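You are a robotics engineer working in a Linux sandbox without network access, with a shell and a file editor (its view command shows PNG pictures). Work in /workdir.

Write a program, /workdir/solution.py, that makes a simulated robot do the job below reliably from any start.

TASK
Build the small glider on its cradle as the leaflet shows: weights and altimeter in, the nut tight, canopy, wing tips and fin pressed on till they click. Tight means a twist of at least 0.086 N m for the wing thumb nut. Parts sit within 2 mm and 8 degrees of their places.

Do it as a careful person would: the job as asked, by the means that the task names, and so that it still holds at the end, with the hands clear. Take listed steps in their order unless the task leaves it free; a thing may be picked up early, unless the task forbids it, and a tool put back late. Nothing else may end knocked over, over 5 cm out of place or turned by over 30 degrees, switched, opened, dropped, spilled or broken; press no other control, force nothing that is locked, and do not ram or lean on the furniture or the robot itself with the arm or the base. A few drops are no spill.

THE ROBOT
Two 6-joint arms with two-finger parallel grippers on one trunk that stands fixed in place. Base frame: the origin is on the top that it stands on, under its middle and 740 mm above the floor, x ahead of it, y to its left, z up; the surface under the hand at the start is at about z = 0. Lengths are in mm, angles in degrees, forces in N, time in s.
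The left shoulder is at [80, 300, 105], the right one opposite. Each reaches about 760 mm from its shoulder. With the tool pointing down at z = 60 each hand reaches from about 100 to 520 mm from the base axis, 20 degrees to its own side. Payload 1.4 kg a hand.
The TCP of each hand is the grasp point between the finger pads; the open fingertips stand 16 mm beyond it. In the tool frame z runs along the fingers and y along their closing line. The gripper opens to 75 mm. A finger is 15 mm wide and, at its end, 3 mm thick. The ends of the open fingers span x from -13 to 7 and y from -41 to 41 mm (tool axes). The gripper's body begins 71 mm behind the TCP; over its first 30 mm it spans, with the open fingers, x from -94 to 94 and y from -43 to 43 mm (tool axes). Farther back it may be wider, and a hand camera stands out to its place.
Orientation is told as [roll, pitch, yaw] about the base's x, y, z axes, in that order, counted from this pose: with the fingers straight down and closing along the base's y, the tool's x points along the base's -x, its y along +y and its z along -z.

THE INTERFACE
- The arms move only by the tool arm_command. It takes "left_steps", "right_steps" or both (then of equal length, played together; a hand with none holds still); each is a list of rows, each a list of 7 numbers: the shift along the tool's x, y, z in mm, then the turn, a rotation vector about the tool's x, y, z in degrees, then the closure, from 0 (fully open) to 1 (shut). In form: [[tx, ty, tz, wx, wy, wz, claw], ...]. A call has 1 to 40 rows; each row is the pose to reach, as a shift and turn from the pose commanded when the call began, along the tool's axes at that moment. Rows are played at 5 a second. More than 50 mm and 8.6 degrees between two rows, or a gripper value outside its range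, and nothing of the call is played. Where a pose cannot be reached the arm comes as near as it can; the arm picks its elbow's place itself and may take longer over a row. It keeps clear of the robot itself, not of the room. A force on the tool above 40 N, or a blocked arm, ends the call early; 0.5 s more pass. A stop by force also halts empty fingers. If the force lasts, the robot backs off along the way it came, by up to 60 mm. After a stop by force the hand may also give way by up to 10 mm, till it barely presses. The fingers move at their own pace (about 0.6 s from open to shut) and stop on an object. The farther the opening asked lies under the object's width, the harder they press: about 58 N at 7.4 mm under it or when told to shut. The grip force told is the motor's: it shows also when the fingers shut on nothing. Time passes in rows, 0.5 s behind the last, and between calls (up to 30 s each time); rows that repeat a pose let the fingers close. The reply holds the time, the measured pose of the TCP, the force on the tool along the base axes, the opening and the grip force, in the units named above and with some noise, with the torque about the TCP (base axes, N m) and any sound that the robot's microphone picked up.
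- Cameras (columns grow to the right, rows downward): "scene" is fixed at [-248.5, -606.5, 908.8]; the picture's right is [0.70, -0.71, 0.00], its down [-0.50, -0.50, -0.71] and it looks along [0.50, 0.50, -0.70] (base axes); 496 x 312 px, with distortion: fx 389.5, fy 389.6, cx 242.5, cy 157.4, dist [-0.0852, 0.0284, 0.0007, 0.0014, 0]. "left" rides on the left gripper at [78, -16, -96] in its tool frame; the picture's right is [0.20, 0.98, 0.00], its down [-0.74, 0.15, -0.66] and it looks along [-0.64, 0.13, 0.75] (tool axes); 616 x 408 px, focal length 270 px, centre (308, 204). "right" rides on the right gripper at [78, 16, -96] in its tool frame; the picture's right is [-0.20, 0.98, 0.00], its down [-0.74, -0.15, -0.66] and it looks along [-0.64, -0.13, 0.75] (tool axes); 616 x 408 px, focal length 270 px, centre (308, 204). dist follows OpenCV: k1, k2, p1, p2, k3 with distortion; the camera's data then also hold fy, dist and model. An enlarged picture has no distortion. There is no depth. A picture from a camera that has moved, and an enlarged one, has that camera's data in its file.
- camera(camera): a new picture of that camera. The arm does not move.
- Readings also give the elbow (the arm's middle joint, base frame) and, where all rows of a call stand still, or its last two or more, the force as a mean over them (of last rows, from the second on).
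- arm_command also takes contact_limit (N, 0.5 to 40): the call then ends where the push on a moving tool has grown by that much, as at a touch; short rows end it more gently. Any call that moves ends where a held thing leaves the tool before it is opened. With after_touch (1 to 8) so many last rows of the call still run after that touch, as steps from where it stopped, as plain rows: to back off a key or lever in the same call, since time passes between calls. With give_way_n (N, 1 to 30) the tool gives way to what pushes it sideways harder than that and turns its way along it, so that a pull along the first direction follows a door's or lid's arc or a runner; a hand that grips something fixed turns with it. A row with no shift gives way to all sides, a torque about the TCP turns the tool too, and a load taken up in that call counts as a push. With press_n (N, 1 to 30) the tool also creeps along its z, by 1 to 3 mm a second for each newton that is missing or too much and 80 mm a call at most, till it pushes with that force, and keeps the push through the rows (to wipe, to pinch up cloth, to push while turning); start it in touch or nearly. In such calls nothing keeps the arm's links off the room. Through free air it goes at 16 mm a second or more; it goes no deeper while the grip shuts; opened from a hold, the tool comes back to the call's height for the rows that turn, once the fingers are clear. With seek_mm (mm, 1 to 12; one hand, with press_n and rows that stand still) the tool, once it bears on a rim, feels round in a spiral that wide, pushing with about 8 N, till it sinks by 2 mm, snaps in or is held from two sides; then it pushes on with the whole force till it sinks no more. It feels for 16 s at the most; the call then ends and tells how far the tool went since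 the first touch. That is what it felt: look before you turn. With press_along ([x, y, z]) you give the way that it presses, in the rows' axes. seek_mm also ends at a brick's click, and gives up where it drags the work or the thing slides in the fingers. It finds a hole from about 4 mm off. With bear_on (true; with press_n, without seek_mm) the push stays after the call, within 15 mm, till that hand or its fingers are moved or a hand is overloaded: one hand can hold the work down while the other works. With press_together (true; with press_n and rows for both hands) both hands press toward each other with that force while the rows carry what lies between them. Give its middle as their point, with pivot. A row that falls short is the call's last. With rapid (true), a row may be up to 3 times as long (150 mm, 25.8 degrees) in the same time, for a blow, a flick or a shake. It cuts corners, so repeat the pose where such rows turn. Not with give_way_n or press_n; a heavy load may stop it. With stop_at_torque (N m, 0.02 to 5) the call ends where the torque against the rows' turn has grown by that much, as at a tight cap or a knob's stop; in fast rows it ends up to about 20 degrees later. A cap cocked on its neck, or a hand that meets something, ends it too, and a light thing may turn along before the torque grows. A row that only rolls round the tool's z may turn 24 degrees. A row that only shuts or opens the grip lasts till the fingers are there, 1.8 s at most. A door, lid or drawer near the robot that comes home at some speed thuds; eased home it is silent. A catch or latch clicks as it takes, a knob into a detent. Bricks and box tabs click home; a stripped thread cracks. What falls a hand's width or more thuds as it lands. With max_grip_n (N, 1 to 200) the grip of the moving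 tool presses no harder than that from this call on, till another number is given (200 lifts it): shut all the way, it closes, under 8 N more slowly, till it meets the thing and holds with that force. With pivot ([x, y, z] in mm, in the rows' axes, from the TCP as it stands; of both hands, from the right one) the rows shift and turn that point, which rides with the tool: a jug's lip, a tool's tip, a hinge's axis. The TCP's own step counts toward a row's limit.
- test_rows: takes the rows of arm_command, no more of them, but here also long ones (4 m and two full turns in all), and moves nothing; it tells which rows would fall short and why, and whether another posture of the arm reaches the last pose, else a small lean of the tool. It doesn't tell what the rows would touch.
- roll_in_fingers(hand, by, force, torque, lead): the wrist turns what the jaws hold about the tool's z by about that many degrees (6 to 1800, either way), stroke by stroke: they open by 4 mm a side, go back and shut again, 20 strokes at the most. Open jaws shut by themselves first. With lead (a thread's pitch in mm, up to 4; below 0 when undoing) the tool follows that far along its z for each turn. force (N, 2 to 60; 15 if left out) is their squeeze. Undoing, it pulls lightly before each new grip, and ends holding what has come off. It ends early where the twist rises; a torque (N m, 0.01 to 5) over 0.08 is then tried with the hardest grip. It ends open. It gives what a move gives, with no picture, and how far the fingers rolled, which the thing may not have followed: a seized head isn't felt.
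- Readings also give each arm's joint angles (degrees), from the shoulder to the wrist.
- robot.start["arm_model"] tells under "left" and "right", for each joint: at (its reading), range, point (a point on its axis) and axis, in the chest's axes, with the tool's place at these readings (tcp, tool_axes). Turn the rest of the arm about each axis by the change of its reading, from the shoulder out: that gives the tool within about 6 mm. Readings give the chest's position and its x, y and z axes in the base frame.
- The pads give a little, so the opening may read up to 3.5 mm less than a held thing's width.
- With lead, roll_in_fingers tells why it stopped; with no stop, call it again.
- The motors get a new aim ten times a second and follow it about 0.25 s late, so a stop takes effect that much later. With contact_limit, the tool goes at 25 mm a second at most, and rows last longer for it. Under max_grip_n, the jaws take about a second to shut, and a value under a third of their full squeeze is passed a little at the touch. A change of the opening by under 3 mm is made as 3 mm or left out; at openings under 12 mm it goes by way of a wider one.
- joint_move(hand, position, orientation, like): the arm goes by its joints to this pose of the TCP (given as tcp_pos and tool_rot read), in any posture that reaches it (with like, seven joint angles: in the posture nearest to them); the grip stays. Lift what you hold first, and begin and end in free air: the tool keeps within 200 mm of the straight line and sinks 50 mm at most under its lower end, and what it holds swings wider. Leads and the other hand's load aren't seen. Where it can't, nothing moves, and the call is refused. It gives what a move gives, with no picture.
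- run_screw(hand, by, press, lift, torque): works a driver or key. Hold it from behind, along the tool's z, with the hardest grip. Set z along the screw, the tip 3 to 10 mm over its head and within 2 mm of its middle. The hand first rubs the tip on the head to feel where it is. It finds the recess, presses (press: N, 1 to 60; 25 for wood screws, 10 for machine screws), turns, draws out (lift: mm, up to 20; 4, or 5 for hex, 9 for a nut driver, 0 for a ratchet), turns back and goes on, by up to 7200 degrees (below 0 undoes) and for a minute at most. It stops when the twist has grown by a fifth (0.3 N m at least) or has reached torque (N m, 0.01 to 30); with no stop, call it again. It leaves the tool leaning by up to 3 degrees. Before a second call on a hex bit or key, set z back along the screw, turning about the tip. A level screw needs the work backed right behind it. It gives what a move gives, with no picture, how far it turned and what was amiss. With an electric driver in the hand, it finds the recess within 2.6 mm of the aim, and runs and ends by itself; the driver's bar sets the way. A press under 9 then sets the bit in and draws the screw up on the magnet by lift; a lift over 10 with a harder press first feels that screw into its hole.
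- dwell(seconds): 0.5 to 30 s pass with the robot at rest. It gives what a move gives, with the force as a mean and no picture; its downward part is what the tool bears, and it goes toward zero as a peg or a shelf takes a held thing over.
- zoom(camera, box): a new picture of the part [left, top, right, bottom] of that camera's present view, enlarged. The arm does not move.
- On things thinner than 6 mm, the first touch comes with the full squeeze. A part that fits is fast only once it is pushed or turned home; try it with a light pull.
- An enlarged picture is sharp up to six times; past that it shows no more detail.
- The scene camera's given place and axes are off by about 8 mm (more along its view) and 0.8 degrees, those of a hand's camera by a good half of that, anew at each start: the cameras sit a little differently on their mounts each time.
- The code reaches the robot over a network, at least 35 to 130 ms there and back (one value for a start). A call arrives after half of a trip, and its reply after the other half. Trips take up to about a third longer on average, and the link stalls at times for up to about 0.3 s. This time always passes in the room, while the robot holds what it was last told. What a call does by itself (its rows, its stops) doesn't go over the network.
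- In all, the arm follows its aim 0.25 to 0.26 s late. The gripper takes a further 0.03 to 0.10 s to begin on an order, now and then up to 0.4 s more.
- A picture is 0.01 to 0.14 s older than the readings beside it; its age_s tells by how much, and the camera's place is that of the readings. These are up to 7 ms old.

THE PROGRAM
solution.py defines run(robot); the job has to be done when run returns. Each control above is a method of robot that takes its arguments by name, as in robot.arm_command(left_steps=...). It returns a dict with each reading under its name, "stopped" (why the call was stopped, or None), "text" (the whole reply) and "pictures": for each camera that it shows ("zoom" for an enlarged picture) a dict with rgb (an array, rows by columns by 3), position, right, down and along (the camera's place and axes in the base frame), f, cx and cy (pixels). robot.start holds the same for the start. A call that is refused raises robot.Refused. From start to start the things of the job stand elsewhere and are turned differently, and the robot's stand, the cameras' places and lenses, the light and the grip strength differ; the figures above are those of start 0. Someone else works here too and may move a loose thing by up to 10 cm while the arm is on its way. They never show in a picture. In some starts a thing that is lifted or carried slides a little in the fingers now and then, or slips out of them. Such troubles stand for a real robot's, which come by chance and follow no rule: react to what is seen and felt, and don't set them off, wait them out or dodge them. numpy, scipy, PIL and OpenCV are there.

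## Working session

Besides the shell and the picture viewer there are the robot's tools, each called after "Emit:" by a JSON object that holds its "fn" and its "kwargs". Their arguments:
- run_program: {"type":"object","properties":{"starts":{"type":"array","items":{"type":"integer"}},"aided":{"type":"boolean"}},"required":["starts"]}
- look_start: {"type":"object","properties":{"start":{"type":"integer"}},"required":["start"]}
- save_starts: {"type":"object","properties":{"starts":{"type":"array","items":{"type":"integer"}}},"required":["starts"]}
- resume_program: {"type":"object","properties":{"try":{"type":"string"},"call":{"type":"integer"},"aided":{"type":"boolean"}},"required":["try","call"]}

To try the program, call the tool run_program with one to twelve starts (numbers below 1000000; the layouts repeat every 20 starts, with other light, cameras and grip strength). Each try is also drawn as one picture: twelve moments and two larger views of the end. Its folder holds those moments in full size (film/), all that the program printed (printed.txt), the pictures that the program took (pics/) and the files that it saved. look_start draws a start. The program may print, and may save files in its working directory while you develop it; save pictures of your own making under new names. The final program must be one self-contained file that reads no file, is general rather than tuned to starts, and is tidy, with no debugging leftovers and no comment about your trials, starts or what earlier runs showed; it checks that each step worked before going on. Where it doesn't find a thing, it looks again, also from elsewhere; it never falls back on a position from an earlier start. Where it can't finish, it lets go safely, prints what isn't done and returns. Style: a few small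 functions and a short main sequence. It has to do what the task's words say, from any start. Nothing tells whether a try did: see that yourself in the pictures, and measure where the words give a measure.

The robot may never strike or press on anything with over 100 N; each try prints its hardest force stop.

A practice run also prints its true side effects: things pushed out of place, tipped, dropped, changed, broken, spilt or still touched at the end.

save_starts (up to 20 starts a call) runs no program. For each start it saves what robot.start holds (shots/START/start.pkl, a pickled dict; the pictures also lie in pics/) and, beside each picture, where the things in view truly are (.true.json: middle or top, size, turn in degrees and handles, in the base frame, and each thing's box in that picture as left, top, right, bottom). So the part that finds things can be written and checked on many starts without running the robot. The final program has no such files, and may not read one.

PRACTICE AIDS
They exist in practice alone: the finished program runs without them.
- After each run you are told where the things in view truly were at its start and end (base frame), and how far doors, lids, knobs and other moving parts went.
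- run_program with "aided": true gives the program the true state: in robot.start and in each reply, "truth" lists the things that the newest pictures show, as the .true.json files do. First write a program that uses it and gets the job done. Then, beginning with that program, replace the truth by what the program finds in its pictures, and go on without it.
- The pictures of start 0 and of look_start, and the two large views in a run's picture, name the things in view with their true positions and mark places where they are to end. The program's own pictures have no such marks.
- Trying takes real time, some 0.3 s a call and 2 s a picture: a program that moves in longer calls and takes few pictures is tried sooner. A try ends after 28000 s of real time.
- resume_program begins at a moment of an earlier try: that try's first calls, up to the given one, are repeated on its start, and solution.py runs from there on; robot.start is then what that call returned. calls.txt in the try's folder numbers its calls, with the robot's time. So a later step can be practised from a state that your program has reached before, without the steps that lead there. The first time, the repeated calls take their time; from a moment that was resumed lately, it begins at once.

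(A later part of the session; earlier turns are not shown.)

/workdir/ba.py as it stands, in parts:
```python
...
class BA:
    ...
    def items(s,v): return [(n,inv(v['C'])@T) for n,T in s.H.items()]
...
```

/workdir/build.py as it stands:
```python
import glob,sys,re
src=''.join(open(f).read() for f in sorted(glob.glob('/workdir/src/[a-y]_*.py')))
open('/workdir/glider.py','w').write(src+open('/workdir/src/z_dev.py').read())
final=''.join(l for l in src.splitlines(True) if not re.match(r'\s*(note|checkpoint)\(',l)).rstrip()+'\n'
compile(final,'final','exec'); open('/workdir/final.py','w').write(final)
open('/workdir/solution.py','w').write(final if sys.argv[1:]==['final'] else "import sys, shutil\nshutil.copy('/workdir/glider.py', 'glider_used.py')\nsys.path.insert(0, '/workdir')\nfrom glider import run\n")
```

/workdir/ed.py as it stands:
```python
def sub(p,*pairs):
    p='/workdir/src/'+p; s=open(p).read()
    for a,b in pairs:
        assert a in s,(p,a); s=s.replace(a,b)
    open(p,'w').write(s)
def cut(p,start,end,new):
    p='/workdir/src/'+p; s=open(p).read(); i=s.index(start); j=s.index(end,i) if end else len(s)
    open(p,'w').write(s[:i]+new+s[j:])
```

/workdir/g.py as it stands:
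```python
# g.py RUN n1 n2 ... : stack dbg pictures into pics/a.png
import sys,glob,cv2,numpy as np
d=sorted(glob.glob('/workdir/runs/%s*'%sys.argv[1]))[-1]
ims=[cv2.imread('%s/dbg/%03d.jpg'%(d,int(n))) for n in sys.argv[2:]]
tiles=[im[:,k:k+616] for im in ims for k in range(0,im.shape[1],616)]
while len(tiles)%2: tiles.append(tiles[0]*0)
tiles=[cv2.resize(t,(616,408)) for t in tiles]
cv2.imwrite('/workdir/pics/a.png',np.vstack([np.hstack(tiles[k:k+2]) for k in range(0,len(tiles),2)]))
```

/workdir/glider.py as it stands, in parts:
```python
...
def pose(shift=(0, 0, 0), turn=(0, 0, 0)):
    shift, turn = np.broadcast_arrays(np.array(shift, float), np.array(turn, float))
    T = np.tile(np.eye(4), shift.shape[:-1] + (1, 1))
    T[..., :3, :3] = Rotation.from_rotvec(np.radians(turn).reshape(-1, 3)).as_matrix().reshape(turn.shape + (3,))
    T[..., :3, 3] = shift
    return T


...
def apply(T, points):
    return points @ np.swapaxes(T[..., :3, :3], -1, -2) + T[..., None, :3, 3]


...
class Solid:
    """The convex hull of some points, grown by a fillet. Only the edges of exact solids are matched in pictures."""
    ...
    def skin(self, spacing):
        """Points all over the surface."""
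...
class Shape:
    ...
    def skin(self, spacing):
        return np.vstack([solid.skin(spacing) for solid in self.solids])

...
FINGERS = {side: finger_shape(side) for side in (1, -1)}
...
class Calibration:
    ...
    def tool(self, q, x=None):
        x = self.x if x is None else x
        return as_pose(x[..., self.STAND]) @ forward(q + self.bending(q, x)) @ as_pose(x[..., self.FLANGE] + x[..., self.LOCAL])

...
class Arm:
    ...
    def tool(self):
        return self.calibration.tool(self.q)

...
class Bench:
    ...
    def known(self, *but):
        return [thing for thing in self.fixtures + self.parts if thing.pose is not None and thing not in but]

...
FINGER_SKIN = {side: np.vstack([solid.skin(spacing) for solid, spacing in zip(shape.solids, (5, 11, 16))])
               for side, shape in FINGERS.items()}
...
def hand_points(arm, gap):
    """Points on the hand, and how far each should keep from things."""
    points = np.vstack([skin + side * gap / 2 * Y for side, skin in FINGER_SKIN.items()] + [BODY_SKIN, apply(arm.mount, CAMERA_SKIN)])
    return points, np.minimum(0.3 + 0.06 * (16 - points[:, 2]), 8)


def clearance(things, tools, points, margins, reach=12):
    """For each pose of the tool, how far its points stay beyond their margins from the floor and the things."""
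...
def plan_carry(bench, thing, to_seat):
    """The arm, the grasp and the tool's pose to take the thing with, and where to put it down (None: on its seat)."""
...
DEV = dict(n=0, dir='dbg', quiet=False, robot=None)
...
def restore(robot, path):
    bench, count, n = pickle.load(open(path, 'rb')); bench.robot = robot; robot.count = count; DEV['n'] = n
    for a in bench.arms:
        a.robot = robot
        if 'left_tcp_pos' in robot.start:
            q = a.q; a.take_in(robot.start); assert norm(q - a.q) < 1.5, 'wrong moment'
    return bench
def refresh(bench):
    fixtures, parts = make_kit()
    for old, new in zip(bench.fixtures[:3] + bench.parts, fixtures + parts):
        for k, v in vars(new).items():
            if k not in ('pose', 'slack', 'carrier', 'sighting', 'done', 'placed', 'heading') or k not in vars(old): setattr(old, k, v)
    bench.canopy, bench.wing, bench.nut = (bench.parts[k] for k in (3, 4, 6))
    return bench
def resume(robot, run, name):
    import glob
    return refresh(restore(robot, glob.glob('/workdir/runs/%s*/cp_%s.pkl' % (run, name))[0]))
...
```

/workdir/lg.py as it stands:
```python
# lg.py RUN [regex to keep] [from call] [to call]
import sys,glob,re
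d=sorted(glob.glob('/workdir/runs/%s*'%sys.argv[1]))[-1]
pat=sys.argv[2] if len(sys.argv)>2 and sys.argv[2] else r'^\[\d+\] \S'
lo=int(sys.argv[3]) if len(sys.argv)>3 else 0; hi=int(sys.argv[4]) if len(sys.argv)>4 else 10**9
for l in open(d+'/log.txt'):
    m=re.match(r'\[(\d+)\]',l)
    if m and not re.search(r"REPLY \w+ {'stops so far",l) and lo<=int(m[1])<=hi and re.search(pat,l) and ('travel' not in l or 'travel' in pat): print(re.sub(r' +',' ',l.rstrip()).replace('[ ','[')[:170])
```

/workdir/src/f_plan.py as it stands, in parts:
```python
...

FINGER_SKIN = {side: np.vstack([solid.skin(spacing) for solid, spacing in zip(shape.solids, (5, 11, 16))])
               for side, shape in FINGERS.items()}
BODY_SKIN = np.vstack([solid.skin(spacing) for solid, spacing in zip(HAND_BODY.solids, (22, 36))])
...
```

```bash
cd /workdir; cat src/h_skills.py
```

```text
# ------------------------------------------------------------------------------------------------------------ skills

def park(bench, arm):
    q = np.array([arm.sign * 15, -15, 100, 80, 90, 0.0])
    if norm(arm.aim - q) > 1:
        travel(bench, arm, q, None if arm.held else OPEN)


def alone(bench, arm):
    """Clears the other arm out of this one's way."""
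    park(bench, bench.other(arm))


def visit(bench, point, distance, bearings=(None,), but=None, details=()):
    """Looks at the point with the hand that sees it best, if it can be along one of the bearings."""
    options = [(*viewpoint(bench, arm, point, distance, bearing, but), arm) for arm in bench.arms for bearing in bearings if not arm.held]
    cost, q, arm = min(options, key=lambda option: option[0] + np.nan_to_num(norm(option[1] - option[2].q)) / 200)
    if np.isinf(cost):
        return None
    alone(bench, arm)
    travel(bench, arm, q, OPEN)
    return bench.look(arm, *details)


def get_ready(bench):
    """Finds the cameras' places on the hands, the board's place before the robot, and the loose parts."""
    for arm in bench.arms:
        arm.play(arm.route(lifted(arm, arm.q, 60)))
        for bearing in (-35, -50, -20, -5):
            arm.calibration = Calibration(np.r_[arm.base[:3, 3] - [390, -70, 0], 0, 0, 0], [45, 65, 3, 0.7, 0.7, 2])
            arm.jump(np.array([arm.sign * bearing, -8, 88, 82, 90, 0.0]))
            if bearing == -35:
                bench.calibrate_mount(arm)
            if bench.look(arm).trust > 0.55:
                break
        else:
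            raise Setback("the board is not to be seen")
        park(bench, arm)
    middle = np.mean([arm.stand - arm.base[:3, 3] for arm in bench.arms], 0)
    bench.fixtures.append(Thing("camera mast", mast_shape(), pose(middle), STILL))
    checkpoint(bench, 'ready')
    survey(bench, [thing for thing in bench.parts if thing.pose is None])
    checkpoint(bench, 'survey')


def inspect(bench, thing):
    """Takes a close look at a loose thing from its side, to be sure how it lies. Forgets it if it is not there."""
    place, side = thing.middle, thing.pose[:3, 1]
    bearings = [[None], [side, -side]][len(thing.twins) == 1], [X, Y], [-Y, -X], [Y], [-Y]
    for choices in bearings:
        view = visit(bench, place, 210, choices, thing)
        thing.pose = None
        if view and view.trust > 0.55 and bench.find(view, thing) > 0.7:
            return True
    thing.pose = thing.sighting = None
    return False


def survey(bench, wanted, *hints):
    """Searches the table for loose things, first round the hints."""
    points = [*hints, (-150, 80), (-150, 280), (-150, -120), (40, -100), (20, -330), (60, 100), (-280, 0), (-170, -330), (-300, 200),
              (-300, -200), (200, -250), (200, -60), (-60, 420)]
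    for distance, bearings in ((290, [None]), (220, [Y, -Y])):
        for point in points:
            view = visit(bench, np.r_[point, BOARD_TOP], distance, bearings)
            spotted = [thing for thing in wanted if view and view.trust > 0.55 and bench.find(view, thing)]
            wanted = [thing for thing in wanted if not (thing in spotted and inspect(bench, thing))]
            if not wanted:
                return
    raise Setback("the %s is not to be found" % wanted[0].name)


def locate(bench, thing):
    """Makes sure by a close look where the thing is, and searches for it if it is gone."""
    if thing.pose is not None:
        view = visit(bench, thing.middle, 210, but=thing, details=[detail(thing)])
        if view and seen(view, thing):
            return
    hints = [] if thing.pose is None else [thing.middle[:2]]
    thing.pose, thing.sighting, thing.placed = None, None, False
    survey(bench, [thing], *hints)


def detail(thing, T=None):
    """The part of a thing that is worth an enlarged picture."""
    T = thing.pose if T is None else T
    size = min(norm(thing.shape.high - thing.shape.low), 70)
    return apply(T, np.array([[0, 0, thing.shape.middle[2] * 0.7]]))[0], size + 15


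def seen(view, thing):
    share, count = view.shares.get(thing, (0, 0))
    return share > 0.5 and count > 15


def widest(bench, arm, thing, tool, width):
    """The opening that leaves the fingers most room between the thing and its neighbours."""
    openings = np.minimum(width + 2 * np.array([2.5, 4, 6, 9]), OPEN)
    points = [hand_points(arm, opening) for opening in openings]
    rooms = [clearance(bench.known(thing), tool[None], p, m - 3 * (p[:, 2] > 8))[0] for p, m in points]
    return openings[np.argmax(np.minimum(rooms, (openings - width) / 2) + openings / 50)]


def pick(bench, thing, to_seat):
    arm, grasp, tool, relay = plan_carry(bench, thing, to_seat)
    hold = inv(thing.pose) @ tool
    opening = widest(bench, arm, thing, tool, grasp.width)
    top = headroom(bench, arm, tool)
    alone(bench, arm)
    travel(bench, arm, lifted(arm, arm.joints(tool), top + 10), opening)
    last = min(straight(arm.joints(tool)), 14)
    for height, tolerance in ((top - 10 - last, 2.0), (-thing.deeper, 1.0)):
        if not seen(bench.look(arm, detail(thing)), thing):
            raise Setback("it is not where it was")
        hover(arm, raised(thing.pose @ hold, height), last, tolerance)
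    if not -3.5 < dip(arm, raised(thing.pose @ hold, -thing.deeper), 7) < 2 + thing.deeper:
        raise Setback("the fingers met something")
    grip(arm, 0)
    note("gap", arm.gap, grasp.width)
    if not arm.holds(grasp.width):
        raise Setback("the fingers did not close on it")
    arm.ideal, thing.slack = inv(hold), GRIPPED
    arm.square(thing, inv(arm.tool) @ thing.pose, centred=True)
    view = bench.look(arm, detail(thing))
    arm.anchor = arm.grip = arm.mount @ inv(view.camera) @ thing.pose
    note("grip", step_between(inv(hold), arm.grip), seen(view, thing), (inv(arm.grip) - hold)[2, 3].round(1))
    if abs((inv(arm.grip) - hold)[2, 3] + thing.deeper) > 3:
        thing.slack = LYING
        raise Setback("it is gripped at the wrong height")
    arm.held, arm.width, arm.origin, arm.relay, thing.slack = thing, grasp.width, thing.pose, relay, HELD
    bench.sounds.clear()
    rise(arm, 30)


def let_go(bench, arm, slack):
    thing = arm.held
    relax(arm)
    thing.pose, thing.slack, arm.held = arm.tool @ arm.grip, slack, None
    grip(arm, widest(bench, arm, thing, arm.tool, arm.width))
    rise(arm, headroom(bench, arm, arm.tool))


def withdraw(bench, arm):
    relax(arm)
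    if not arm.held and arm.gap > 0.4:
        grip(arm, min(arm.gap + 2 * SPARE, OPEN))
    rise(arm, headroom(bench, arm, arm.tool))


def best_twin(bench, arm, T, rise):
    """The cost of having the held thing at the pose T or one that looks the same, and the tool's pose for it."""
    cost, tools = grasp_options(bench, arm, arm.held, T, rise, [Grasp(inv(arm.grip), arm.width, 0)])
    return cost[0], tools[0]


def put_down(bench, arm):
    thing, place = arm.held, arm.relay
    hold = inv(place) @ raised(best_twin(bench, arm, raised(place, 3), 25)[1], -3)
    alone(bench, arm)
    travel(bench, arm, lifted(arm, arm.joints(place @ hold), 30))
    bench.look(arm)
    hover(arm, place @ hold, min(straight(arm.q), 10), 2.0)
    dip(arm, raised(place @ hold, -1.5), 5)
    let_go(bench, arm, LYING * 1.5)
    thing.pose = nudged(thing.pose, step_between(thing.pose, place @ hold @ arm.grip) * [0, 0, 1, 1, 1, 0])
    thing.sighting = None
    if not seen(bench.look(arm, detail(thing)), thing):
        raise Setback("it did not stay where it was put down")


def second_opinion(bench, arm, own_view):
    """Lets the other hand's camera tell how far the held thing is from this hand's, which sees that poorly."""
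    thing, helper = arm.held, bench.other(arm)
    x, y, _ = thing.middle - helper.stand
    if np.hypot(x, y) < 325:
        return
    if not thing.overhangs:
        outward = pose(helper.stand * [1, 1, 0]) @ turned(Z, np.degrees(np.arctan2(y, x)))
        travel(bench, helper, helper.joints(outward @ pose((np.clip(np.hypot(x, y) - 250, 130, 330), 0, 210), 150 * Y)), OPEN)
    view = bench.look(helper, ((thing.middle + thing.goal[:3, 3]) / 2, 100))
    ray, shifts = unit(thing.middle - own_view.camera[:3, 3]), np.arange(-6, 6.1, 0.4)
    own, shares = ([agreement(v.pictures[1:], v.camera, thing.shape, pose(s * ray) @ thing.pose, bench.blockers(v, thing))[0] for s in shifts]
                   for v in (own_view, view))
    scores = np.add(own, shares) - (shifts / 15) ** 2
    best = (scores > scores.max() - 0.08) & (abs(shifts - shifts[scores.argmax()]) < 2)
    note("second opinion", shifts[best].mean().round(1), best.sum(), np.round([own[scores.argmax()], max(own), shares[scores.argmax()], np.median(shares)], 2), picture=(view, view.pictures[1], thing, pose(shifts[best].mean() * ray) @ thing.pose))
    if view.trust > 0.55 and shares[scores.argmax()] > max(0.6, np.median(shares) + 0.2):
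        arm.anchor = arm.grip = inv(arm.tool) @ pose(shifts[best].mean() * ray) @ thing.pose
    if not thing.overhangs:
        park(bench, helper)


def choose_relay(bench, arm):
    """Decides where the held thing is to be put down; where it came from, if the hand has room there."""
    places = [arm.origin, *relay_places(bench, arm.held)]
    costs = [best_twin(bench, arm, raised(place, 3), 25)[0] - 4 * (place is arm.origin) for place in places]
    arm.relay = places[np.argmin(costs)]


def insert(bench, arm):
    """Lowers the held thing into its hole or onto its pins, and presses it if it has to click."""
    thing, spare = arm.held, arm.held.drop + 2
    options = [(*best_twin(bench, arm, raised(thing.tilted(tilt), spare), thing.entry - spare + 12), tilt) for tilt in thing.tilts]
    cost, tool, _ = min(options, key=lambda option: option[0] + option[2] / 4)
    note("seat", [(round(o[0], 1), o[2]) for o in options])
    if cost > 12:
        choose_relay(bench, arm)
        raise Setback("it cannot be placed as it is held")
    twin = inv(raised(thing.goal, spare)) @ tool @ arm.grip

    def target(shift, height):
        return pose(shift + height * Z) @ thing.goal @ twin @ inv(arm.grip)

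    def point():
        return arm.grip @ inv(twin)

    def look():
        return bench.look(arm, (raised(thing.goal, thing.entry)[:3, 3], detail(thing)[1] + 10))

    alone(bench, arm)
    travel(bench, arm, lifted(arm, arm.joints(target(0, thing.entry)), 22))
    if thing.overhangs:
        steady(bench, bench.other(arm))
    for attempt, offset in enumerate([0 * X, 0 * X, Y, -Y, X, -X]):
        if attempt == 1:
            second_opinion(bench, arm, look())
        for tolerance in (1.0, 0.6, 0.7, 0.8):
            look()
            if hover(arm, target(offset + thing.aside * X, thing.entry), 7, tolerance, point()):
                break
        dip(arm, target(offset + thing.aside * X, thing.entry - 3), 6, point())
        sink(arm, target(offset, thing.drop + bool(thing.button)), 7, point())
        look()
        off = step_between(thing.goal, arm.tool @ point())
        note("insert", off.round(2))
        checkpoint(bench, 'in%d' % bench.parts.index(thing))
        centred = norm(off[:2]) < 3.5
        if centred and thing.button and off[2] < 6:
            press(arm, point()[:3, 3], 6, 21)
        if arm.clicked or (centred and off[2] < thing.drop + 3.3):
            return
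        relax(arm)
        rise(arm, thing.entry - off[2] + 14)
    choose_relay(bench, arm)
    raise Setback("it does not go in")


def fingertip_pose(arm, spot, least_lean):
    """The most upright pose that has the fingertips on the spot, leaning away from the arm's base; and its merit."""
    x, y, _ = spot - arm.stand
    leans = np.arange(least_lean, 55, 5)
    tools = pose(spot) @ turned(Z, np.degrees(np.arctan2(y, x))) @ turned(Y, 180 - leans) @ pose((-5, 0, -16))
    merits = np.minimum(arm.room(raised(tools, 25)), 10) - leans / 50
    return tools[merits.argmax()], merits.max()


def come_down(bench, arm, tool):
    """Lowers the shut fingers from close above till they bear."""
    hover(arm, tool, 8, 1.5)
    dip(arm, tool, 7)


def steady(bench, arm):
    """Bears down on the wing, so that the nose stays down while the tail is pressed."""
    tool = fingertip_pose(arm, apply(bench.wing.pose, np.array([[-10, 75 * arm.sign, 7.45]]))[0], 30)[0]
    travel(bench, arm, lifted(arm, arm.joints(tool), 25), 0)
    bench.look(arm)
    come_down(bench, arm, tool)
    press(arm, FINGERTIP, 12, 12)


def push_home(bench, thing):
    """Presses a part that sits loosely on its seat with the shut fingers."""
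    def button():
        return apply(thing.pose, np.array([thing.button]))[0]

    arm = max(bench.arms, key=lambda arm: fingertip_pose(arm, button(), 10)[1])
    alone(bench, arm)
    travel(bench, arm, lifted(arm, arm.joints(fingertip_pose(arm, button(), 10)[0]), 25), 0)
    if thing.overhangs:
        steady(bench, bench.other(arm))
    bench.look(arm, detail(thing))
    come_down(bench, arm, fingertip_pose(arm, button(), 10)[0])
    press(arm, FINGERTIP, 9, 33)
    withdraw(bench, arm)
    if thing.overhangs:
        withdraw(bench, bench.other(arm))
    bench.look(arm, detail(thing))
    if not arm.clicked:
        thing.placed = False
        raise Setback("it does not click")


def best_stroke(bench, nut):
    """The arm that can turn the nut farthest in one go, and the tool's poses on that way in the nut's frame."""
    yaws, options = np.arange(360, -360, -7.5), []
    for arm, lean in itertools.product(bench.arms, range(-30, 31, 5)):
        tools = turned(Z, yaws) @ pose(5 * Z, 180 * Y) @ turned(Y, lean) @ pose((0.6, 0, -16))
        usable = arm.room(nut.goal @ tools) > 6
        usable &= clearance(bench.known(nut), nut.goal @ tools, *hand_points(arm, 40)) > 1
        ends = np.flatnonzero(~np.r_[False, usable, False])
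        k = np.diff(ends).argmax()
        options.append((np.diff(ends)[k] - (lean / 10) ** 2, arm, tools[ends[k]:ends[k + 1] - 1]))
    return max(options, key=lambda option: option[0])[1:]


def twist(arm):
    """The torque against tightening in N m, friction included: the mean of the reading and of the last joint's lag."""
    return (arm.reply[arm.side + "_moment"][2] + (arm.aim - arm.q)[5] * STIFFNESS[5] / 1000) / 2


def tighten(bench, nut):
    """Screws the nut down stroke by stroke, in short steps once it is near its seat, till it resists firmly."""
    arm, stroke = best_stroke(bench, nut)
    note('stroke', arm.side, len(stroke), arm.joints(nut.goal @ stroke[[0, -1]]).round(0))
    axis, idle = pose(nut.goal[:3, 3] * [1, 1, 0]), [0.075]
    alone(bench, arm)
    travel(bench, arm, lifted(arm, arm.joints(raised(axis, nut.pose[2, 3]) @ stroke[0]), 25), 40)
    bench.look(arm)
    hover(arm, raised(axis, nut.pose[2, 3]) @ stroke[0], 12, 2)
    for _ in range(int(4000 / 7.5 / len(stroke))):
        if not seen(bench.look(arm, detail(nut)), nut):
            raise Setback("it has left the bolt")
        level = nut.pose[2, 3] - nut.goal[2, 3]
        note('level', level, step_between(nut.goal, nut.pose), step_between(axis, nut.goal))
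        hover(arm, raised(axis, nut.pose[2, 3]) @ stroke[0], 0, 1.6)
        grip(arm, 0, 35)
        tools = raised(axis, (arm.tool @ inv(stroke[0]))[2, 3]) @ stroke
        for piece in np.array_split(tools[1:], 1 if level > 2.2 else (len(tools) - 1) // 3):
            glide(arm, piece, 5)
            tight = twist(arm) > np.median(idle) + 0.14
            note('turned', round(twist(arm), 3), arm.gap, arm.force, arm.reply[arm.side + '_moment'], (arm.aim - arm.q).round(2), step_between(piece[-1], arm.tool).round(1))
            if tight:
                break
            idle.append(twist(arm))
        glide(arm, piece[[-1, -1]])
        grip(arm, 40)
        if tight and level < 2.5:
            return rise(arm, 30)
        glide(arm, raised(axis, nut.pose[2, 3] + 1) @ stroke[::-1])
    raise Setback("it does not get tight")
```

```bash
cd /workdir; ls runs | tail -12; ls runs/040* runs/039* | head -60; cat rec.py; cat rp.py
```

```text
033_start30
033_start33
034_start25
034_start30
035_start30
036_start25
037_start41
037_start50
038_start61
038_start70
039_start48
039_start81
runs/039_start48:
calls.txt
cp_in0.pkl
cp_in1.pkl
cp_in2.pkl
cp_p0_0.pkl
cp_p0_1.pkl
cp_p0_2.pkl
cp_p1_0.pkl
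cp_p1_1.pkl
cp_p1_2.pkl
cp_p2_0.pkl
cp_p2_1.pkl
cp_p2_2.pkl
cp_ready.pkl
cp_survey.pkl
dbg
film
film.png
glider_used.py
log.txt
pics
printed.txt
rec.pkl
solution.py

runs/039_start81:
calls.txt
cp_in0.pkl
cp_in1.pkl
cp_in10.pkl
cp_in2.pkl
cp_in3.pkl
cp_in4.pkl
cp_in5.pkl
cp_in6.pkl
cp_in7.pkl
cp_in8.pkl
cp_in9.pkl
cp_p0_0.pkl
cp_p0_1.pkl
cp_p0_2.pkl
cp_p10_0.pkl
cp_p10_1.pkl
cp_p10_2.pkl
cp_p1_0.pkl
cp_p1_1.pkl
cp_p1_2.pkl
cp_p2_0.pkl
cp_p2_1.pkl
cp_p2_2.pkl
cp_p3_0.pkl
cp_p3_1.pkl
cp_p3_2.pkl
cp_p4_0.pkl
cp_p4_1.pkl
cp_p4_2.pkl
cp_p5_0.pkl
cp_p5_1.pkl
cp_p5_2.pkl
import pickle,glob,cv2
def load(run):
    d=sorted(glob.glob('/workdir/runs/%s*'%run))[-1]; f=open(d+'/rec.pkl','rb'); out=[]
    try:
        while True: out.append(pickle.load(f))
    except EOFError: pass
    for n,k,r in out[1:]:
        for p in (r.get('pictures') or {}).values():
            if p['rgb'].ndim<3: p['rgb']=cv2.imdecode(p['rgb'],1)
    return out
# offline replay: bench,robot=replay(run,checkpoint,first_call_of_run)
from glider import *
import glider, glob, rec
class Replay:
    def __init__(s,calls,count): s.calls=calls; s.count=count; s.start={}
    def __getattr__(s,name):
        def call(**kw):
            n,k,r=s.calls.pop(0); s.count+=1
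            assert n==name,(n,name,s.count); s.kw=k
            return r
        return call
def replay(run,cp,first):
    data=rec.load(run)[1:]
    robot=Replay(data,0); bench=resume(robot,run,cp); robot.calls=data[robot.count-first:]
    DEV['robot']=robot; DEV['dir']='/workdir/pics/rp'
    return bench,robot
def advance(bench,robot):
    "plays recorded moves up to the next picture; returns the arm that takes it"
    while robot.calls[0][0]!='camera':
        n,k,r=robot.calls.pop(0); robot.count+=1
        for a in bench.arms:
            if a.side+'_steps' in k or k.get('hand')==a.side: a.take_in(r)
    return bench.arms[robot.calls[0][1]['camera']=='right']
def relook(bench,robot):
    arm=advance(bench,robot); n=0
    while robot.calls[1+n][0]=='zoom': n+=1
    return arm,bench.look(arm,*[(np.zeros(3),50)]*n)ls: cannot access 'runs/040*': No such file or directory
```

```bash
cd /workdir; python lg.py 039_start48 '.' 150 215 | cut -c1-190 | head -70; tail -30 runs/039_start48/printed.txt
```

```text
[155] look #46 l trust 0.95 [0.7 0.1 1. -0.1 -0.1 0.1] nut:0.65/17
[155] CHECKPOINT p1_1
[155] seated [0. 0.06 1. 0.2 -0.79 0.1 ] False
[155] CHECKPOINT p1_2
[155] plan altimeter 0.4 0.0 0.0 0.3 0.3 0
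[159] look #47 l trust 0.90 [-0.9 -0.8 0.6 -0.2 0.2 -0.2]
[159] hover 0 [4.86 0.26 -0. -2.41 -5.01 0.3 ] above 22.8 lead [-0.04 0. -0.19 -0.03 -0. 0. ]
[160] hover 1 [-0.12 0.33 -0. -0.06 -0.08 -0.08] above -4.1 lead [-0.03 -0.31 -0.1 -0.1 0.01 0.05]
[161] hover 2 [-1.17 0.46 -0. 0.13 0.21 0.15] above -3.1 lead [-0.03 -0.53 -0.07 -0.02 -0. -0.02]
[164] look #48 l trust 0.91 [0.5 1. -0.4 0.2 -0. 0.2]
[164] hover 0 [-0.7 -1.07 -0. -0.39 -0.63 0.06] above 3.7 lead [-0.03 0. -0.07 -0.02 -0. -0.02]
[165] hover 1 [1.32 0.35 -0. -0.08 -0.28 0.15] above -0.3 lead [0.01 0. -0.04 -0.13 -0.03 -0.03]
[166] hover 2 [-0.37 -0.21 -0. 0.14 0.18 -0.13] above -2.1 lead [-0.02 0. -0.14 -0.01 -0.04 -0.01]
[166] dip above 10.7 [-1.7 0.7 -10.7 1. 1.6 -0.1] [-1.8 1.2 -1.2] [-0.06 -0.15 -0.29 0.17 -0.06 0.03]
[167] dip above 1.4 [-0.5 0.5 -1.4 0.1 0.3 -0.1] [-1. 1. 1.] [0.03 0.49 0.01 -0.09 -0. 0.12]
[168] dip above 1.2 [-0.4 0.5 -1.2 0.1 0.3 -0. ] [-0.4 0.6 0.8] [0.04 0.82 -0.04 -0.04 -0.01 0.03]
[169] dip above -2.1 [0. -0.2 2.1 -0.1 -0.3 -0.2] [-1.7 -0.1 1.2] [-0.03 0.6 -0.03 -0.1 -0.05 0.08]
[170] gap 10.7 12
[173] look #49 l trust 0.95 [-0.1 -0.5 0.3 -0. -0. -0.1]
[173] grip [-0.07 -0. -1.84 -0.12 -0.22 -0.28] True -1.8
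[174] CHECKPOINT p2_0
[174] seat [(np.float64(0.3), 0)]
[178] look #50 l trust 0.96 [0.8 0.7 -0. 0. -0.1 0.2] altim:1.00/108 grip [0.1 0.1 0.2 0.2 -0.2 0.2]
[178] hover 0 [-0.03 -3.98 -0. -2.11 -2.06 0.09] above 17.9 lead [-0.02 0. -0.14 -0.01 -0.04 -0.01]
[179] hover 1 [-0.99 -0.26 -0. -0.44 -0.41 -0.07] above 4.3 lead [-0.06 -0.07 0.37 -0.43 -0.04 -0.03]
[180] hover 2 [0.43 -0.69 -0. 0.06 0.1 -0.18] above -3.1 lead [-0.07 -0.12 0.16 -0.31 -0.02 0.03]
[183] look #51 l trust 0.96 [-0.9 -0.7 -0.5 0. 0. -0.2] altim:0.96/107 grip [-0. -0.1 -0.2 -0.1 0.2 -0. ]
[183] hover 0 [1.26 0.15 -0. -0.04 -0.22 -0.01] above -3.3 lead [-0.07 0. 0.16 -0.31 -0.02 0.03]
[184] hover 1 [-0.9 -0.51 -0. 0.16 0.26 -0.1 ] above -5.1 lead [-0.12 -0.19 -0.01 -0.14 0.01 0.03]
[185] hover 2 [0.51 0.47 -0. 0.03 -0.07 0.2 ] above -3.0 lead [-0.09 -0.39 0.01 -0.15 -0.03 -0.02]
[186] hover 3 [-0.26 1.36 -0. -0.04 0.17 0.03] above -0.5 lead [-0.02 -0.39 0.14 -0.17 0.04 0.03]
[187] hover 4 [-0.64 0.71 -0. 0.18 0.27 0.03] above -2.5 lead [-0. -0.39 0.07 -0.02 0.07 0.04]
[188] hover 5 [0.79 -1.66 -0. -0.04 -0.04 -0. ] above -3.2 lead [-0.03 -0.44 -0.16 0.04 0.06 0.01]
[192] look #52 l trust 0.96 [0. -0.2 -0.1 0.1 -0. -0.1] altim:0.96/103 grip [0. 0. 0.2 0.1 -0.2 0. ]
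[192] hover 0 [1.06 -0.12 -0. -0.12 0.25 -0.01] above -2.2 lead [-0. 0. -0.31 0.09 0.07 0.07]
[193] hover 1 [0.06 0.48 -0. -0.05 -0.18 0.01] above 0.8 lead [0. 0. -0.15 -0.03 0.03 0.07]
[196] look #53 l trust 0.96 [-0.2 0.2 0.4 -0. -0.1 0. ] altim:0.97/102 grip [0. 0. 0.1 0. -0.1 -0. ]
[196] hover 0 [0.26 0.23 -0. -0.09 -0.1 0.01] above 1.1 lead [0. 0. -0.15 -0.03 0.03 0.07]
[196] dip above 11.1 [-0.3 0.9 -11.1 0.8 0.8 0. ] [0.4 -0.5 -0.4] [-0.02 -0.16 0.09 -0.19 -0.03 0.04]
[197] dip above 1.2 [-0.3 0.4 -1.2 -0.2 -0.1 -0.1] [-0.7 -0.6 0.3] [-0.03 0.71 0.04 -0.01 0.06 0.12]
[198] dip above 0.2 [0.4 -0. -0.2 -0.2 -0.2 -0.1] [-0.3 1.5 1. ] [-0.03 1.11 -0.35 0.21 -0.01 0.11]
[198] sink above 8.2 push 0.0 [0.4 -0. -8.2 -0.2 -0.2 -0.1] [-0.3 1.5 1. ] [-0.03 1.11 -0.35 0.21 -0.01 0.11]
[199] sink above 0.7 push 0.0 [-0.9 -0.4 -0.7 -0.2 -0.1 0. ] [0.7 -1.2 1.4] [-0.09 -0.08 0.32 -0.36 0.1 -0.06]
[202] look #54 l trust 0.96 [-0.3 -0.3 -0.1 -0.1 0.1 -0.1] altim:1.00/37 grip [-0.2 -0.1 -0.4 -0.1 0.3 0. ]
[202] insert [0.77 0.03 6.05 0.14 0.5 -0.16]
[202] CHECKPOINT in2
[208] look #55 l trust 0.96 [0.1 -0.1 -0. -0.1 -0.1 -0.1]
[208] CHECKPOINT p2_1
[208] seated [0.21 -0.1 0.03 0.37 0.11 0.33] False
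[208] CHECKPOINT p2_2
[208] plan canopy 0.2 0.0 0.2 0.0 0.0 0
[212] look #56 l trust 0.93 [0.5 -0.3 0.2 0.3 -0.2 -0. ]
[212] hover 0 [2.83 -1.63 -0.02 -2.71 -5.57 -0.34] above 21.7 lead [0. 0. -0.15 -0.03 0.03 0.07]
[213] hover 1 [-1.11 0.43 -0.01 -0.18 -0.26 0.08] above 1.8 lead [0.02 0. 0.08 -0.18 0.06 0.06]
canopy: the fingers met something
canopy: the fingers met something
canopy: the fingers met something
canopy: the fingers met something
canopy: the fingers met something
canopy: the fingers met something
giving up on the canopy
Not done: canopy, wing, washer, nut, green wing tip, red wing tip, tailplane, fin
real 409 s, cpu 23 s
```

```bash
cd /workdir; python lg.py 039_start48 'dip|SETB|look' 213 300 | cut -c1-190 | head -40; cat > t.py <<'E'
from glider import *
import rec
class R: start={}; count=0
b=resume(R,'039_start48','p2_2')
DEV['quiet']=True
arm,g,T,pl=plan_carry(b,b.canopy,True)
print(arm.side,T.round(2)); print(b.canopy.pose.round(2))
blk=np.array(list(itertools.product((-59.9,-20.2),(152.1,175.7),(74,))))
print(apply(inv(T),blk).round(1))
for t in b.known(b.canopy):
    p,m=hand_points(arm,40)
    print(t.name, clearance([t],T[None],p,m*0,30).round(1), end='; ')
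E
python t.py
```

```text
[216] look #57 l trust 0.95 [-0. 0.3 -0.1 -0.1 0.1 0.1]
[217] dip above 11.3 [-3. 1. -11.3 0.7 2. 0.2] [-1. 0.5 -0.2] [0.01 0.31 0.49 -0.55 0.08 -0.09]
[218] dip above 4.5 [-2.5 0.4 -4.5 0.1 0.9 0.1] [-2. 3.2 5.2] [0.03 1.46 0.45 -0.29 0.22 -0.02]
[219] dip above 4.3 [-2.5 -0.5 -4.3 0. 0.7 0. ] [-2.6 0.2 4.6] [-0.11 2.08 0.56 -0.47 0.27 -0.1 ]
[220] dip above 3.3 [-3.2 -1.5 -3.3 -0.2 0.3 -0.2] [-3.1 2.2 7.1] [-0.29 2.2 1.02 -0.82 0.36 -0.08]
[220] SETBACK canopy the fingers met something
[230] look #58 l trust 0.93 [0.1 0.7 0.2 -0.1 0. 0.2]
[234] look #59 l trust 0.94 [-0.1 1.5 0.1 0.1 -0.1 0.1]
[238] look #60 l trust 0.94 [-0.3 -0.6 -0.2 0. 0.1 -0.1]
[239] dip above 11.4 [-2.5 0.5 -11.4 0.6 2.1 0.2] [-0.2 0. 1.4] [-0.01 0.49 0.41 -0.52 0.09 -0.16]
[240] dip above 5.9 [-1.5 -0.1 -5.9 0.1 1. 0.2] [-3.4 1.4 5.4] [0.05 1.74 0.39 -0.45 0.25 -0.13]
[241] dip above 5.7 [-1.5 -0.5 -5.7 0.1 0.8 0. ] [-5. 2. 9.] [-0.09 2.51 0.62 -0.73 0.19 -0.12]
[241] SETBACK canopy the fingers met something
[251] look #61 l trust 0.94 [0.2 0.7 -0.1 -0.1 -0. 0.1]
[255] look #62 l trust 0.93 [-0.3 0.7 -0.1 0.1 -0.1 0.2]
[259] look #63 l trust 0.93 [-0.3 -0.7 -0.1 -0.1 0.1 -0.2]
[260] dip above 11.2 [-3. 0.9 -11.2 0.7 2.1 -0. ] [0.2 -0.4 1.3] [0.06 0.43 0.32 -0.29 0.07 0.02]
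[261] dip above 6.0 [-2.1 0.1 -6. 0.1 0.8 -0.1] [-2.8 0.8 5. ] [0.03 1.46 0.63 -0.6 0.16 0.01]
[262] dip above 5.8 [-2. -0. -5.8 0.1 0.6 -0.1] [-4.2 2.2 8.2] [-0.01 2.33 0.76 -0.77 0.12 0.04]
[262] SETBACK canopy the fingers met something
[272] look #64 l trust 0.93 [-0.2 0.9 0.3 0. 0.1 0. ]
[276] look #65 l trust 0.93 [-0.5 0.4 -0.2 0.1 -0.1 0.1]
[280] look #66 l trust 0.94 [-0.6 -1. 0.1 -0. 0. -0.2]
[281] dip above 11.4 [-2.9 1. -11.4 0.7 2.1 0.1] [-0.7 0.6 1.1] [-0.02 0.4 0.43 -0.43 0.06 -0.06]
[282] dip above 5.6 [-1. 0.3 -5.6 0.1 1.1 0.1] [-2.4 1.5 4.3] [0.14 1.92 0.15 -0.27 0.33 0.07]
[283] dip above 4.0 [-2.3 -1.1 -4. -0.2 0.4 -0.3] [-4.1 3.1 6.2] [-0.2 1.94 0.8 -0.67 0.38 0.2 ]
[284] dip above 3.6 [-2.7 -1.6 -3.6 -0.5 0.4 -0.3] [-2.1 3.2 8.9] [-0.16 2.41 0.94 -0.75 0.65 0.2 ]
[284] SETBACK canopy the fingers met something
[294] look #67 l trust 0.93 [-0.4 1.1 -0.1 -0.1 -0. 0. ]
[298] look #68 l trust 0.94 [-0.4 0.6 -0.1 -0. -0. 0.2]
left [[  0.08   1.    -0.02 -79.95]
 [  0.98  -0.08  -0.17 221.96]
 [ -0.17  -0.    -0.98  31.37]
 [  0.     0.     0.     1.  ]]
[[ -0.08   1.     0.   -80.19]
 [ -1.    -0.08   0.   219.28]
 [  0.    -0.     1.     8.68]
 [  0.     0.     0.     1.  ]]
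[[-74.4  25.6 -30.1]
 [-51.3  23.7 -34.2]
 [-71.3  65.2 -30.7]
 [-48.1  63.2 -34.8]]
board [5.7]; leaflet [5.7]; fuselage [5.7]; camera mast [5.7]; front weight [5.7]; rear weight [5.7]; altimeter [5.7]; wing [5.7]; washer [5.7]; nut [5.7]; green wing tip [5.7]; red wing tip [5.7]; tailplane [5.7]; fin [5.7]; 
```

```bash
cd /workdir; cat > t.py <<'E'
from glider import *
import glider,glob,os
class R: start={}; count=0
DEV['quiet']=True
hull={s:Solid(f.corners,'dark') for s,f in FINGERS.items()}
own=dict(FINGER_SKIN)
fat={s:h.skin(4) for s,h in hull.items()}
for f in sorted(glob.glob('runs/03[6-9]*/cp_in*.pkl')):
    try: b=refresh(restore(R,f))
    except Exception as e: print(f,e); continue
    arm=[a for a in b.arms if a.held][0]
    out=[]
    for sk in (own,fat):
        p=np.vstack([s+side*arm.gap/2*Y for side,s in sk.items()]); p=p[p[:,2]<8]
        out.append(clearance(b.known(arm.held),arm.tool[None],p,0*p[:,0],30)[0])
    if out[1]<4: print(f,arm.held.name,np.round(out,1))
E
python t.py; python g.py 039_start48 57 60
```

```text
runs/037_start41/cp_in2.pkl altimeter [ 1.6 -1.1]
runs/038_start61/cp_in2.pkl altimeter [ 2.5 -0.4]
runs/039_start48/cp_in2.pkl altimeter [4.4 1.8]
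runs/039_start81/cp_in2.pkl altimeter [ 2.  -0.7]
```

View /workdir/pics/a.png

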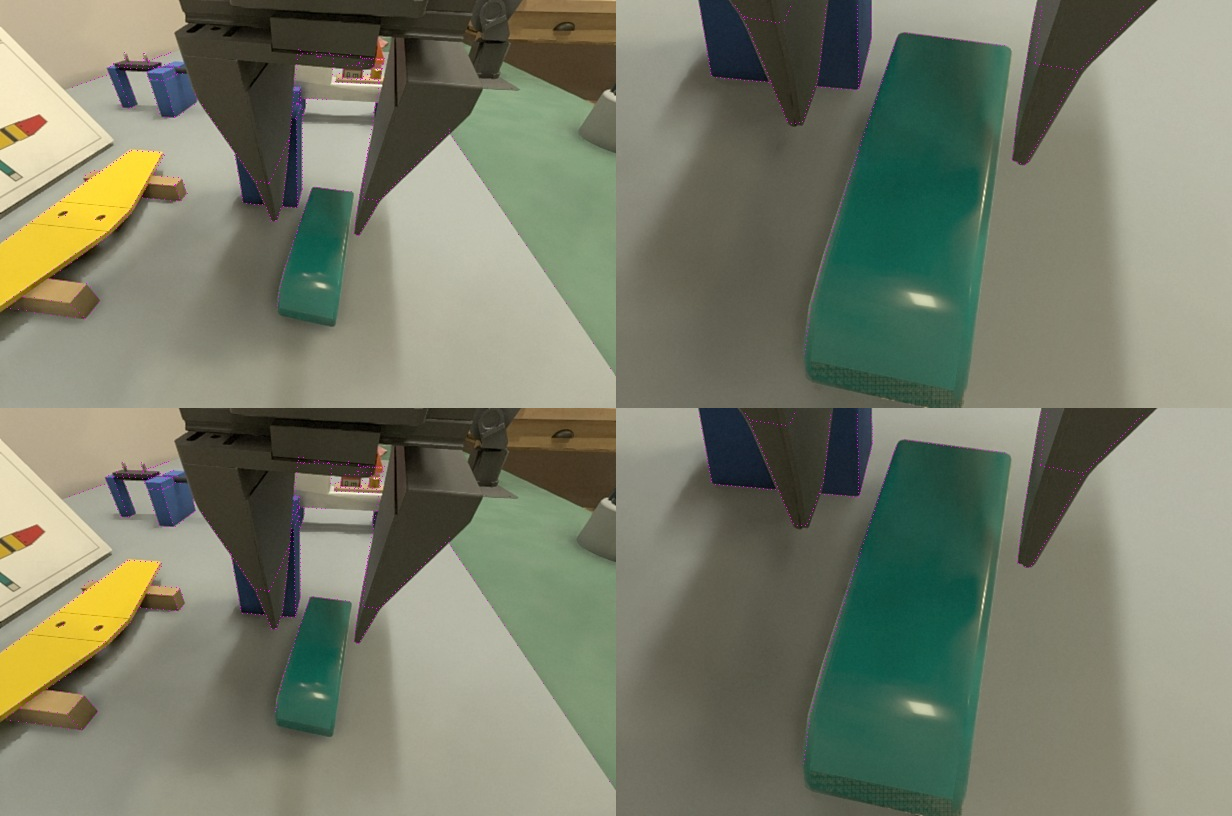

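```bash
cd /workdir; python tplan.py 0 1 2 3 4 5 6 7 8 9 > /tmp/p1.txt & python tplan.py 10 11 12 13 14 15 16 17 18 19 > /tmp/p2.txt; wait; cat /tmp/p1.txt /tmp/p2.txt
cat > e.py <<'E'
from ed import *
sub('f_plan.py',('''FINGER_SKIN = {side: np.vstack([solid.skin(spacing) for solid, spacing in zip(shape.solids, (5, 11, 16))])
               for side, shape in FINGERS.items()}''','''FINGER_SKIN = {side: np.vstack([shape.solids[0].skin(5), Solid(shape.corners, "dark").skin(9)]) for side, shape in FINGERS.items()}'''))
E
python e.py; python build.py;  python tplan.py 0 1 2 3 4 5 6 7 8 9 > /tmp/p1.txt & python tplan.py 10 11 12 13 14 15 16 17 18 19 > /tmp/p2.txt; wait; cat /tmp/p1.txt /tmp/p2.txt
```

```text
0 [363. -50.] fron:l5 rear:r0 alti:l10 cano:r0 wing:r10 wash:r10 nut:r10 gree:l5 red :r0 tail:r40 fin:r5>r30 3s
1 [ 413. -100.] fron: rear: alti:l30 cano:r20 wing:r10 wash:r10 nut:r10 gree:l10 red :r0 tail:r45 fin:r30 1s
2 [ 413. -100.] fron:l50 rear:r0 alti:l15 cano:l0>r0 wing:r10 wash:r10 nut:r15 gree:l10 red :r0 tail:r45 fin:r30 5s
3 [ 413. -100.] fron: rear: alti:r20 cano:l25 wing:r10 wash:r10 nut:l30 gree:l10 red :r0 tail:r45 fin:r30 2s
4 [ 413. -100.] fron: rear: alti:l25 cano:r20 wing:r10 wash:r10 nut:r15 gree:l10 red :r0 tail:r45 fin:r30 1s
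5 [413.   0.] fron:l0 rear: alti:l10 cano:l0>l10 wing:r20 wash:l15 nut:l40 gree:l5 red :r5 tail:l15>r30 fin:r45 4s
6 [363. -50.] fron:l55 rear: alti:l25 cano:l10 wing:r10 wash:r10 nut:r10 gree:l5 red :r0 tail:r40 fin:r5>r30 5s
7 [363. -50.] fron: rear: alti:l10 cano:l10 wing:r10 wash:r10 nut:r10 gree:l5 red :r0 tail:r40 fin:r5>r30 2s
8 [413.   0.] fron: rear: alti:l10 cano:l10 wing:r20 wash:l15 nut:r10 gree:l5 red :r5 tail:l15>r30 fin:r45 2s
9 [ 413. -100.] fron: rear: alti:r5 cano:l0>r0 wing:r10 wash:r10 nut:r10 gree:l10 red :r0 tail:r45 fin:r30 2s
10 [ 413. -150.] fron:r0 rear:r0 alti:r20 cano:l25 wing:r0 wash:r5 nut: gree:l15 red :r0 tail:r35 fin:r30 2s
11 [ 413. -100.] fron: rear: alti:l25 cano:l10 wing:r10 wash:r10 nut:r10 gree:l10 red :r0 tail:r45 fin:r30 1s
12 [ 413. -100.] fron: rear: alti:l25 cano:r20 wing:r10 wash:r10 nut:r10 gree:l10 red :r0 tail:r45 fin:r30 1s
13 [ 363. -100.] fron: rear: alti: cano:l10 wing:r5 wash:r5 nut:FAIL gree:l5 red :r0 tail:r30 fin:r0>r25 2s
14 [ 363. -100.] fron:r0 rear:l50 alti:l10 cano:r0 wing:r5 wash:r5 nut:r5 gree:l5 red :r0 tail:r30 fin:r0>r25 6s
15 [ 413. -150.] fron: rear: alti:r20 cano:r5 wing:r0 wash:r5 nut: gree:l15 red :r0 tail:r35 fin:r30 0s
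16 [ 363. -100.] fron:r0 rear:r0 alti:l20 cano:r0 wing:r5 wash:r5 nut:r5 gree:l5 red :r0 tail:r30 fin:r0>r25 3s
17 [413.   0.] fron:l0 rear:l5 alti:l10 cano:l25>r10 wing:r20 wash:l15 nut:FAIL gree:l0 red :r0 tail:l15>r30 fin:r45 5s
18 [363. -50.] fron:r0 rear: alti:r5 cano:l10 wing:r10 wash:r10 nut:r10 gree:l5 red :r0 tail:r40 fin:r5>r30 3s
19 [363. -50.] fron:l5 rear: alti:l40 cano:r5 wing:r10 wash:r10 nut:r10 gree:l5 red :r0 tail:r40 fin:r5>r30 2s
0 [363. -50.] fron:l5 rear:r0 alti:l10 cano:r0 wing:r10 wash:r10 nut:r10 gree:l5 red :r0 tail:r40 fin:r0>r30 5s
1 [ 413. -100.] fron: rear: alti:l35 cano:r20 wing:r10 wash:r10 nut:r10 gree:l10 red :r0 tail:r45 fin:r30 2s
2 [ 413. -100.] fron:l50 rear:r0 alti:l15 cano:l0>r0 wing:r10 wash:r10 nut:r15 gree:l10 red :r0 tail:r45 fin:r30 8s
3 [ 413. -100.] fron: rear: alti:r20 cano:l25 wing:r10 wash:r10 nut:l30 gree:l10 red :r0 tail:r45 fin:r30 3s
4 [ 413. -100.] fron: rear: alti:l25 cano:r20 wing:r10 wash:r10 nut:r15 gree:l10 red :r0 tail:r45 fin:r30 1s
5 [413.   0.] fron:l0 rear: alti:l10 cano:l5>l10 wing:r20 wash:l15 nut:FAIL gree:l5 red :r5 tail:l25>r30 fin:r45 6s
6 [363. -50.] fron:l55 rear: alti:l30 cano:l10 wing:r10 wash:r10 nut:r10 gree:l5 red :r0 tail:r40 fin:r0>r30 8s
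7 [363. -50.] fron: rear: alti:l10 cano:l15 wing:r10 wash:r10 nut:r10 gree:l5 red :r0 tail:r40 fin:r0>r30 4s
8 [413.   0.] fron: rear: alti:l10 cano:l20 wing:r20 wash:l15 nut:r10 gree:l5 red :r5 tail:l25>r30 fin:r45 3s
9 [ 413. -100.] fron: rear: alti:l25 cano:l0>r0 wing:r10 wash:r10 nut:r10 gree:l10 red :r0 tail:r45 fin:r30 2s
10 [ 413. -150.] fron:r0 rear:r0 alti:r20 cano:l25 wing:r0 wash:r5 nut: gree:l15 red :r0 tail:r35 fin:r30 3s
11 [ 413. -100.] fron: rear: alti:l35 cano:l10 wing:r10 wash:r10 nut:r10 gree:l10 red :r0 tail:r45 fin:r30 2s
12 [ 413. -100.] fron: rear: alti:l25 cano:r20 wing:r10 wash:r10 nut:r10 gree:l10 red :r0 tail:r45 fin:r30 2s
13 [ 363. -100.] fron: rear: alti: cano:l10 wing:r5 wash:r5 nut:FAIL gree:l5 red :r0 tail:r30 fin:r0>r25 4s
14 [ 363. -100.] fron:r0 rear:l50 alti:l10 cano:r0 wing:r5 wash:r5 nut:r5 gree:l5 red :r0 tail:r30 fin:r0>r25 9s
15 [ 413. -150.] fron: rear: alti:r20 cano:r5 wing:r0 wash:r5 nut: gree:l15 red :r0 tail:r35 fin:r30 1s
16 [ 363. -100.] fron:r0 rear:r0 alti:l20 cano:r0 wing:r5 wash:r5 nut:r5 gree:l5 red :r0 tail:r30 fin:r0>r25 5s
17 [413.   0.] fron:l0 rear:l5 alti:l10 cano:l25>r10 wing:r20 wash:l15 nut:FAIL gree:l0 red :r0 tail:l25>r30 fin:r45 8s
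18 [363. -50.] fron:r0 rear: alti:l10 cano:l10 wing:r10 wash:r10 nut:l15 gree:l5 red :r0 tail:r40 fin:r0>r30 4s
19 [363. -50.] fron:l5 rear: alti:l50 cano:r10 wing:r10 wash:r10 nut:r10 gree:l5 red :r0 tail:r40 fin:r0>r30 4s
```

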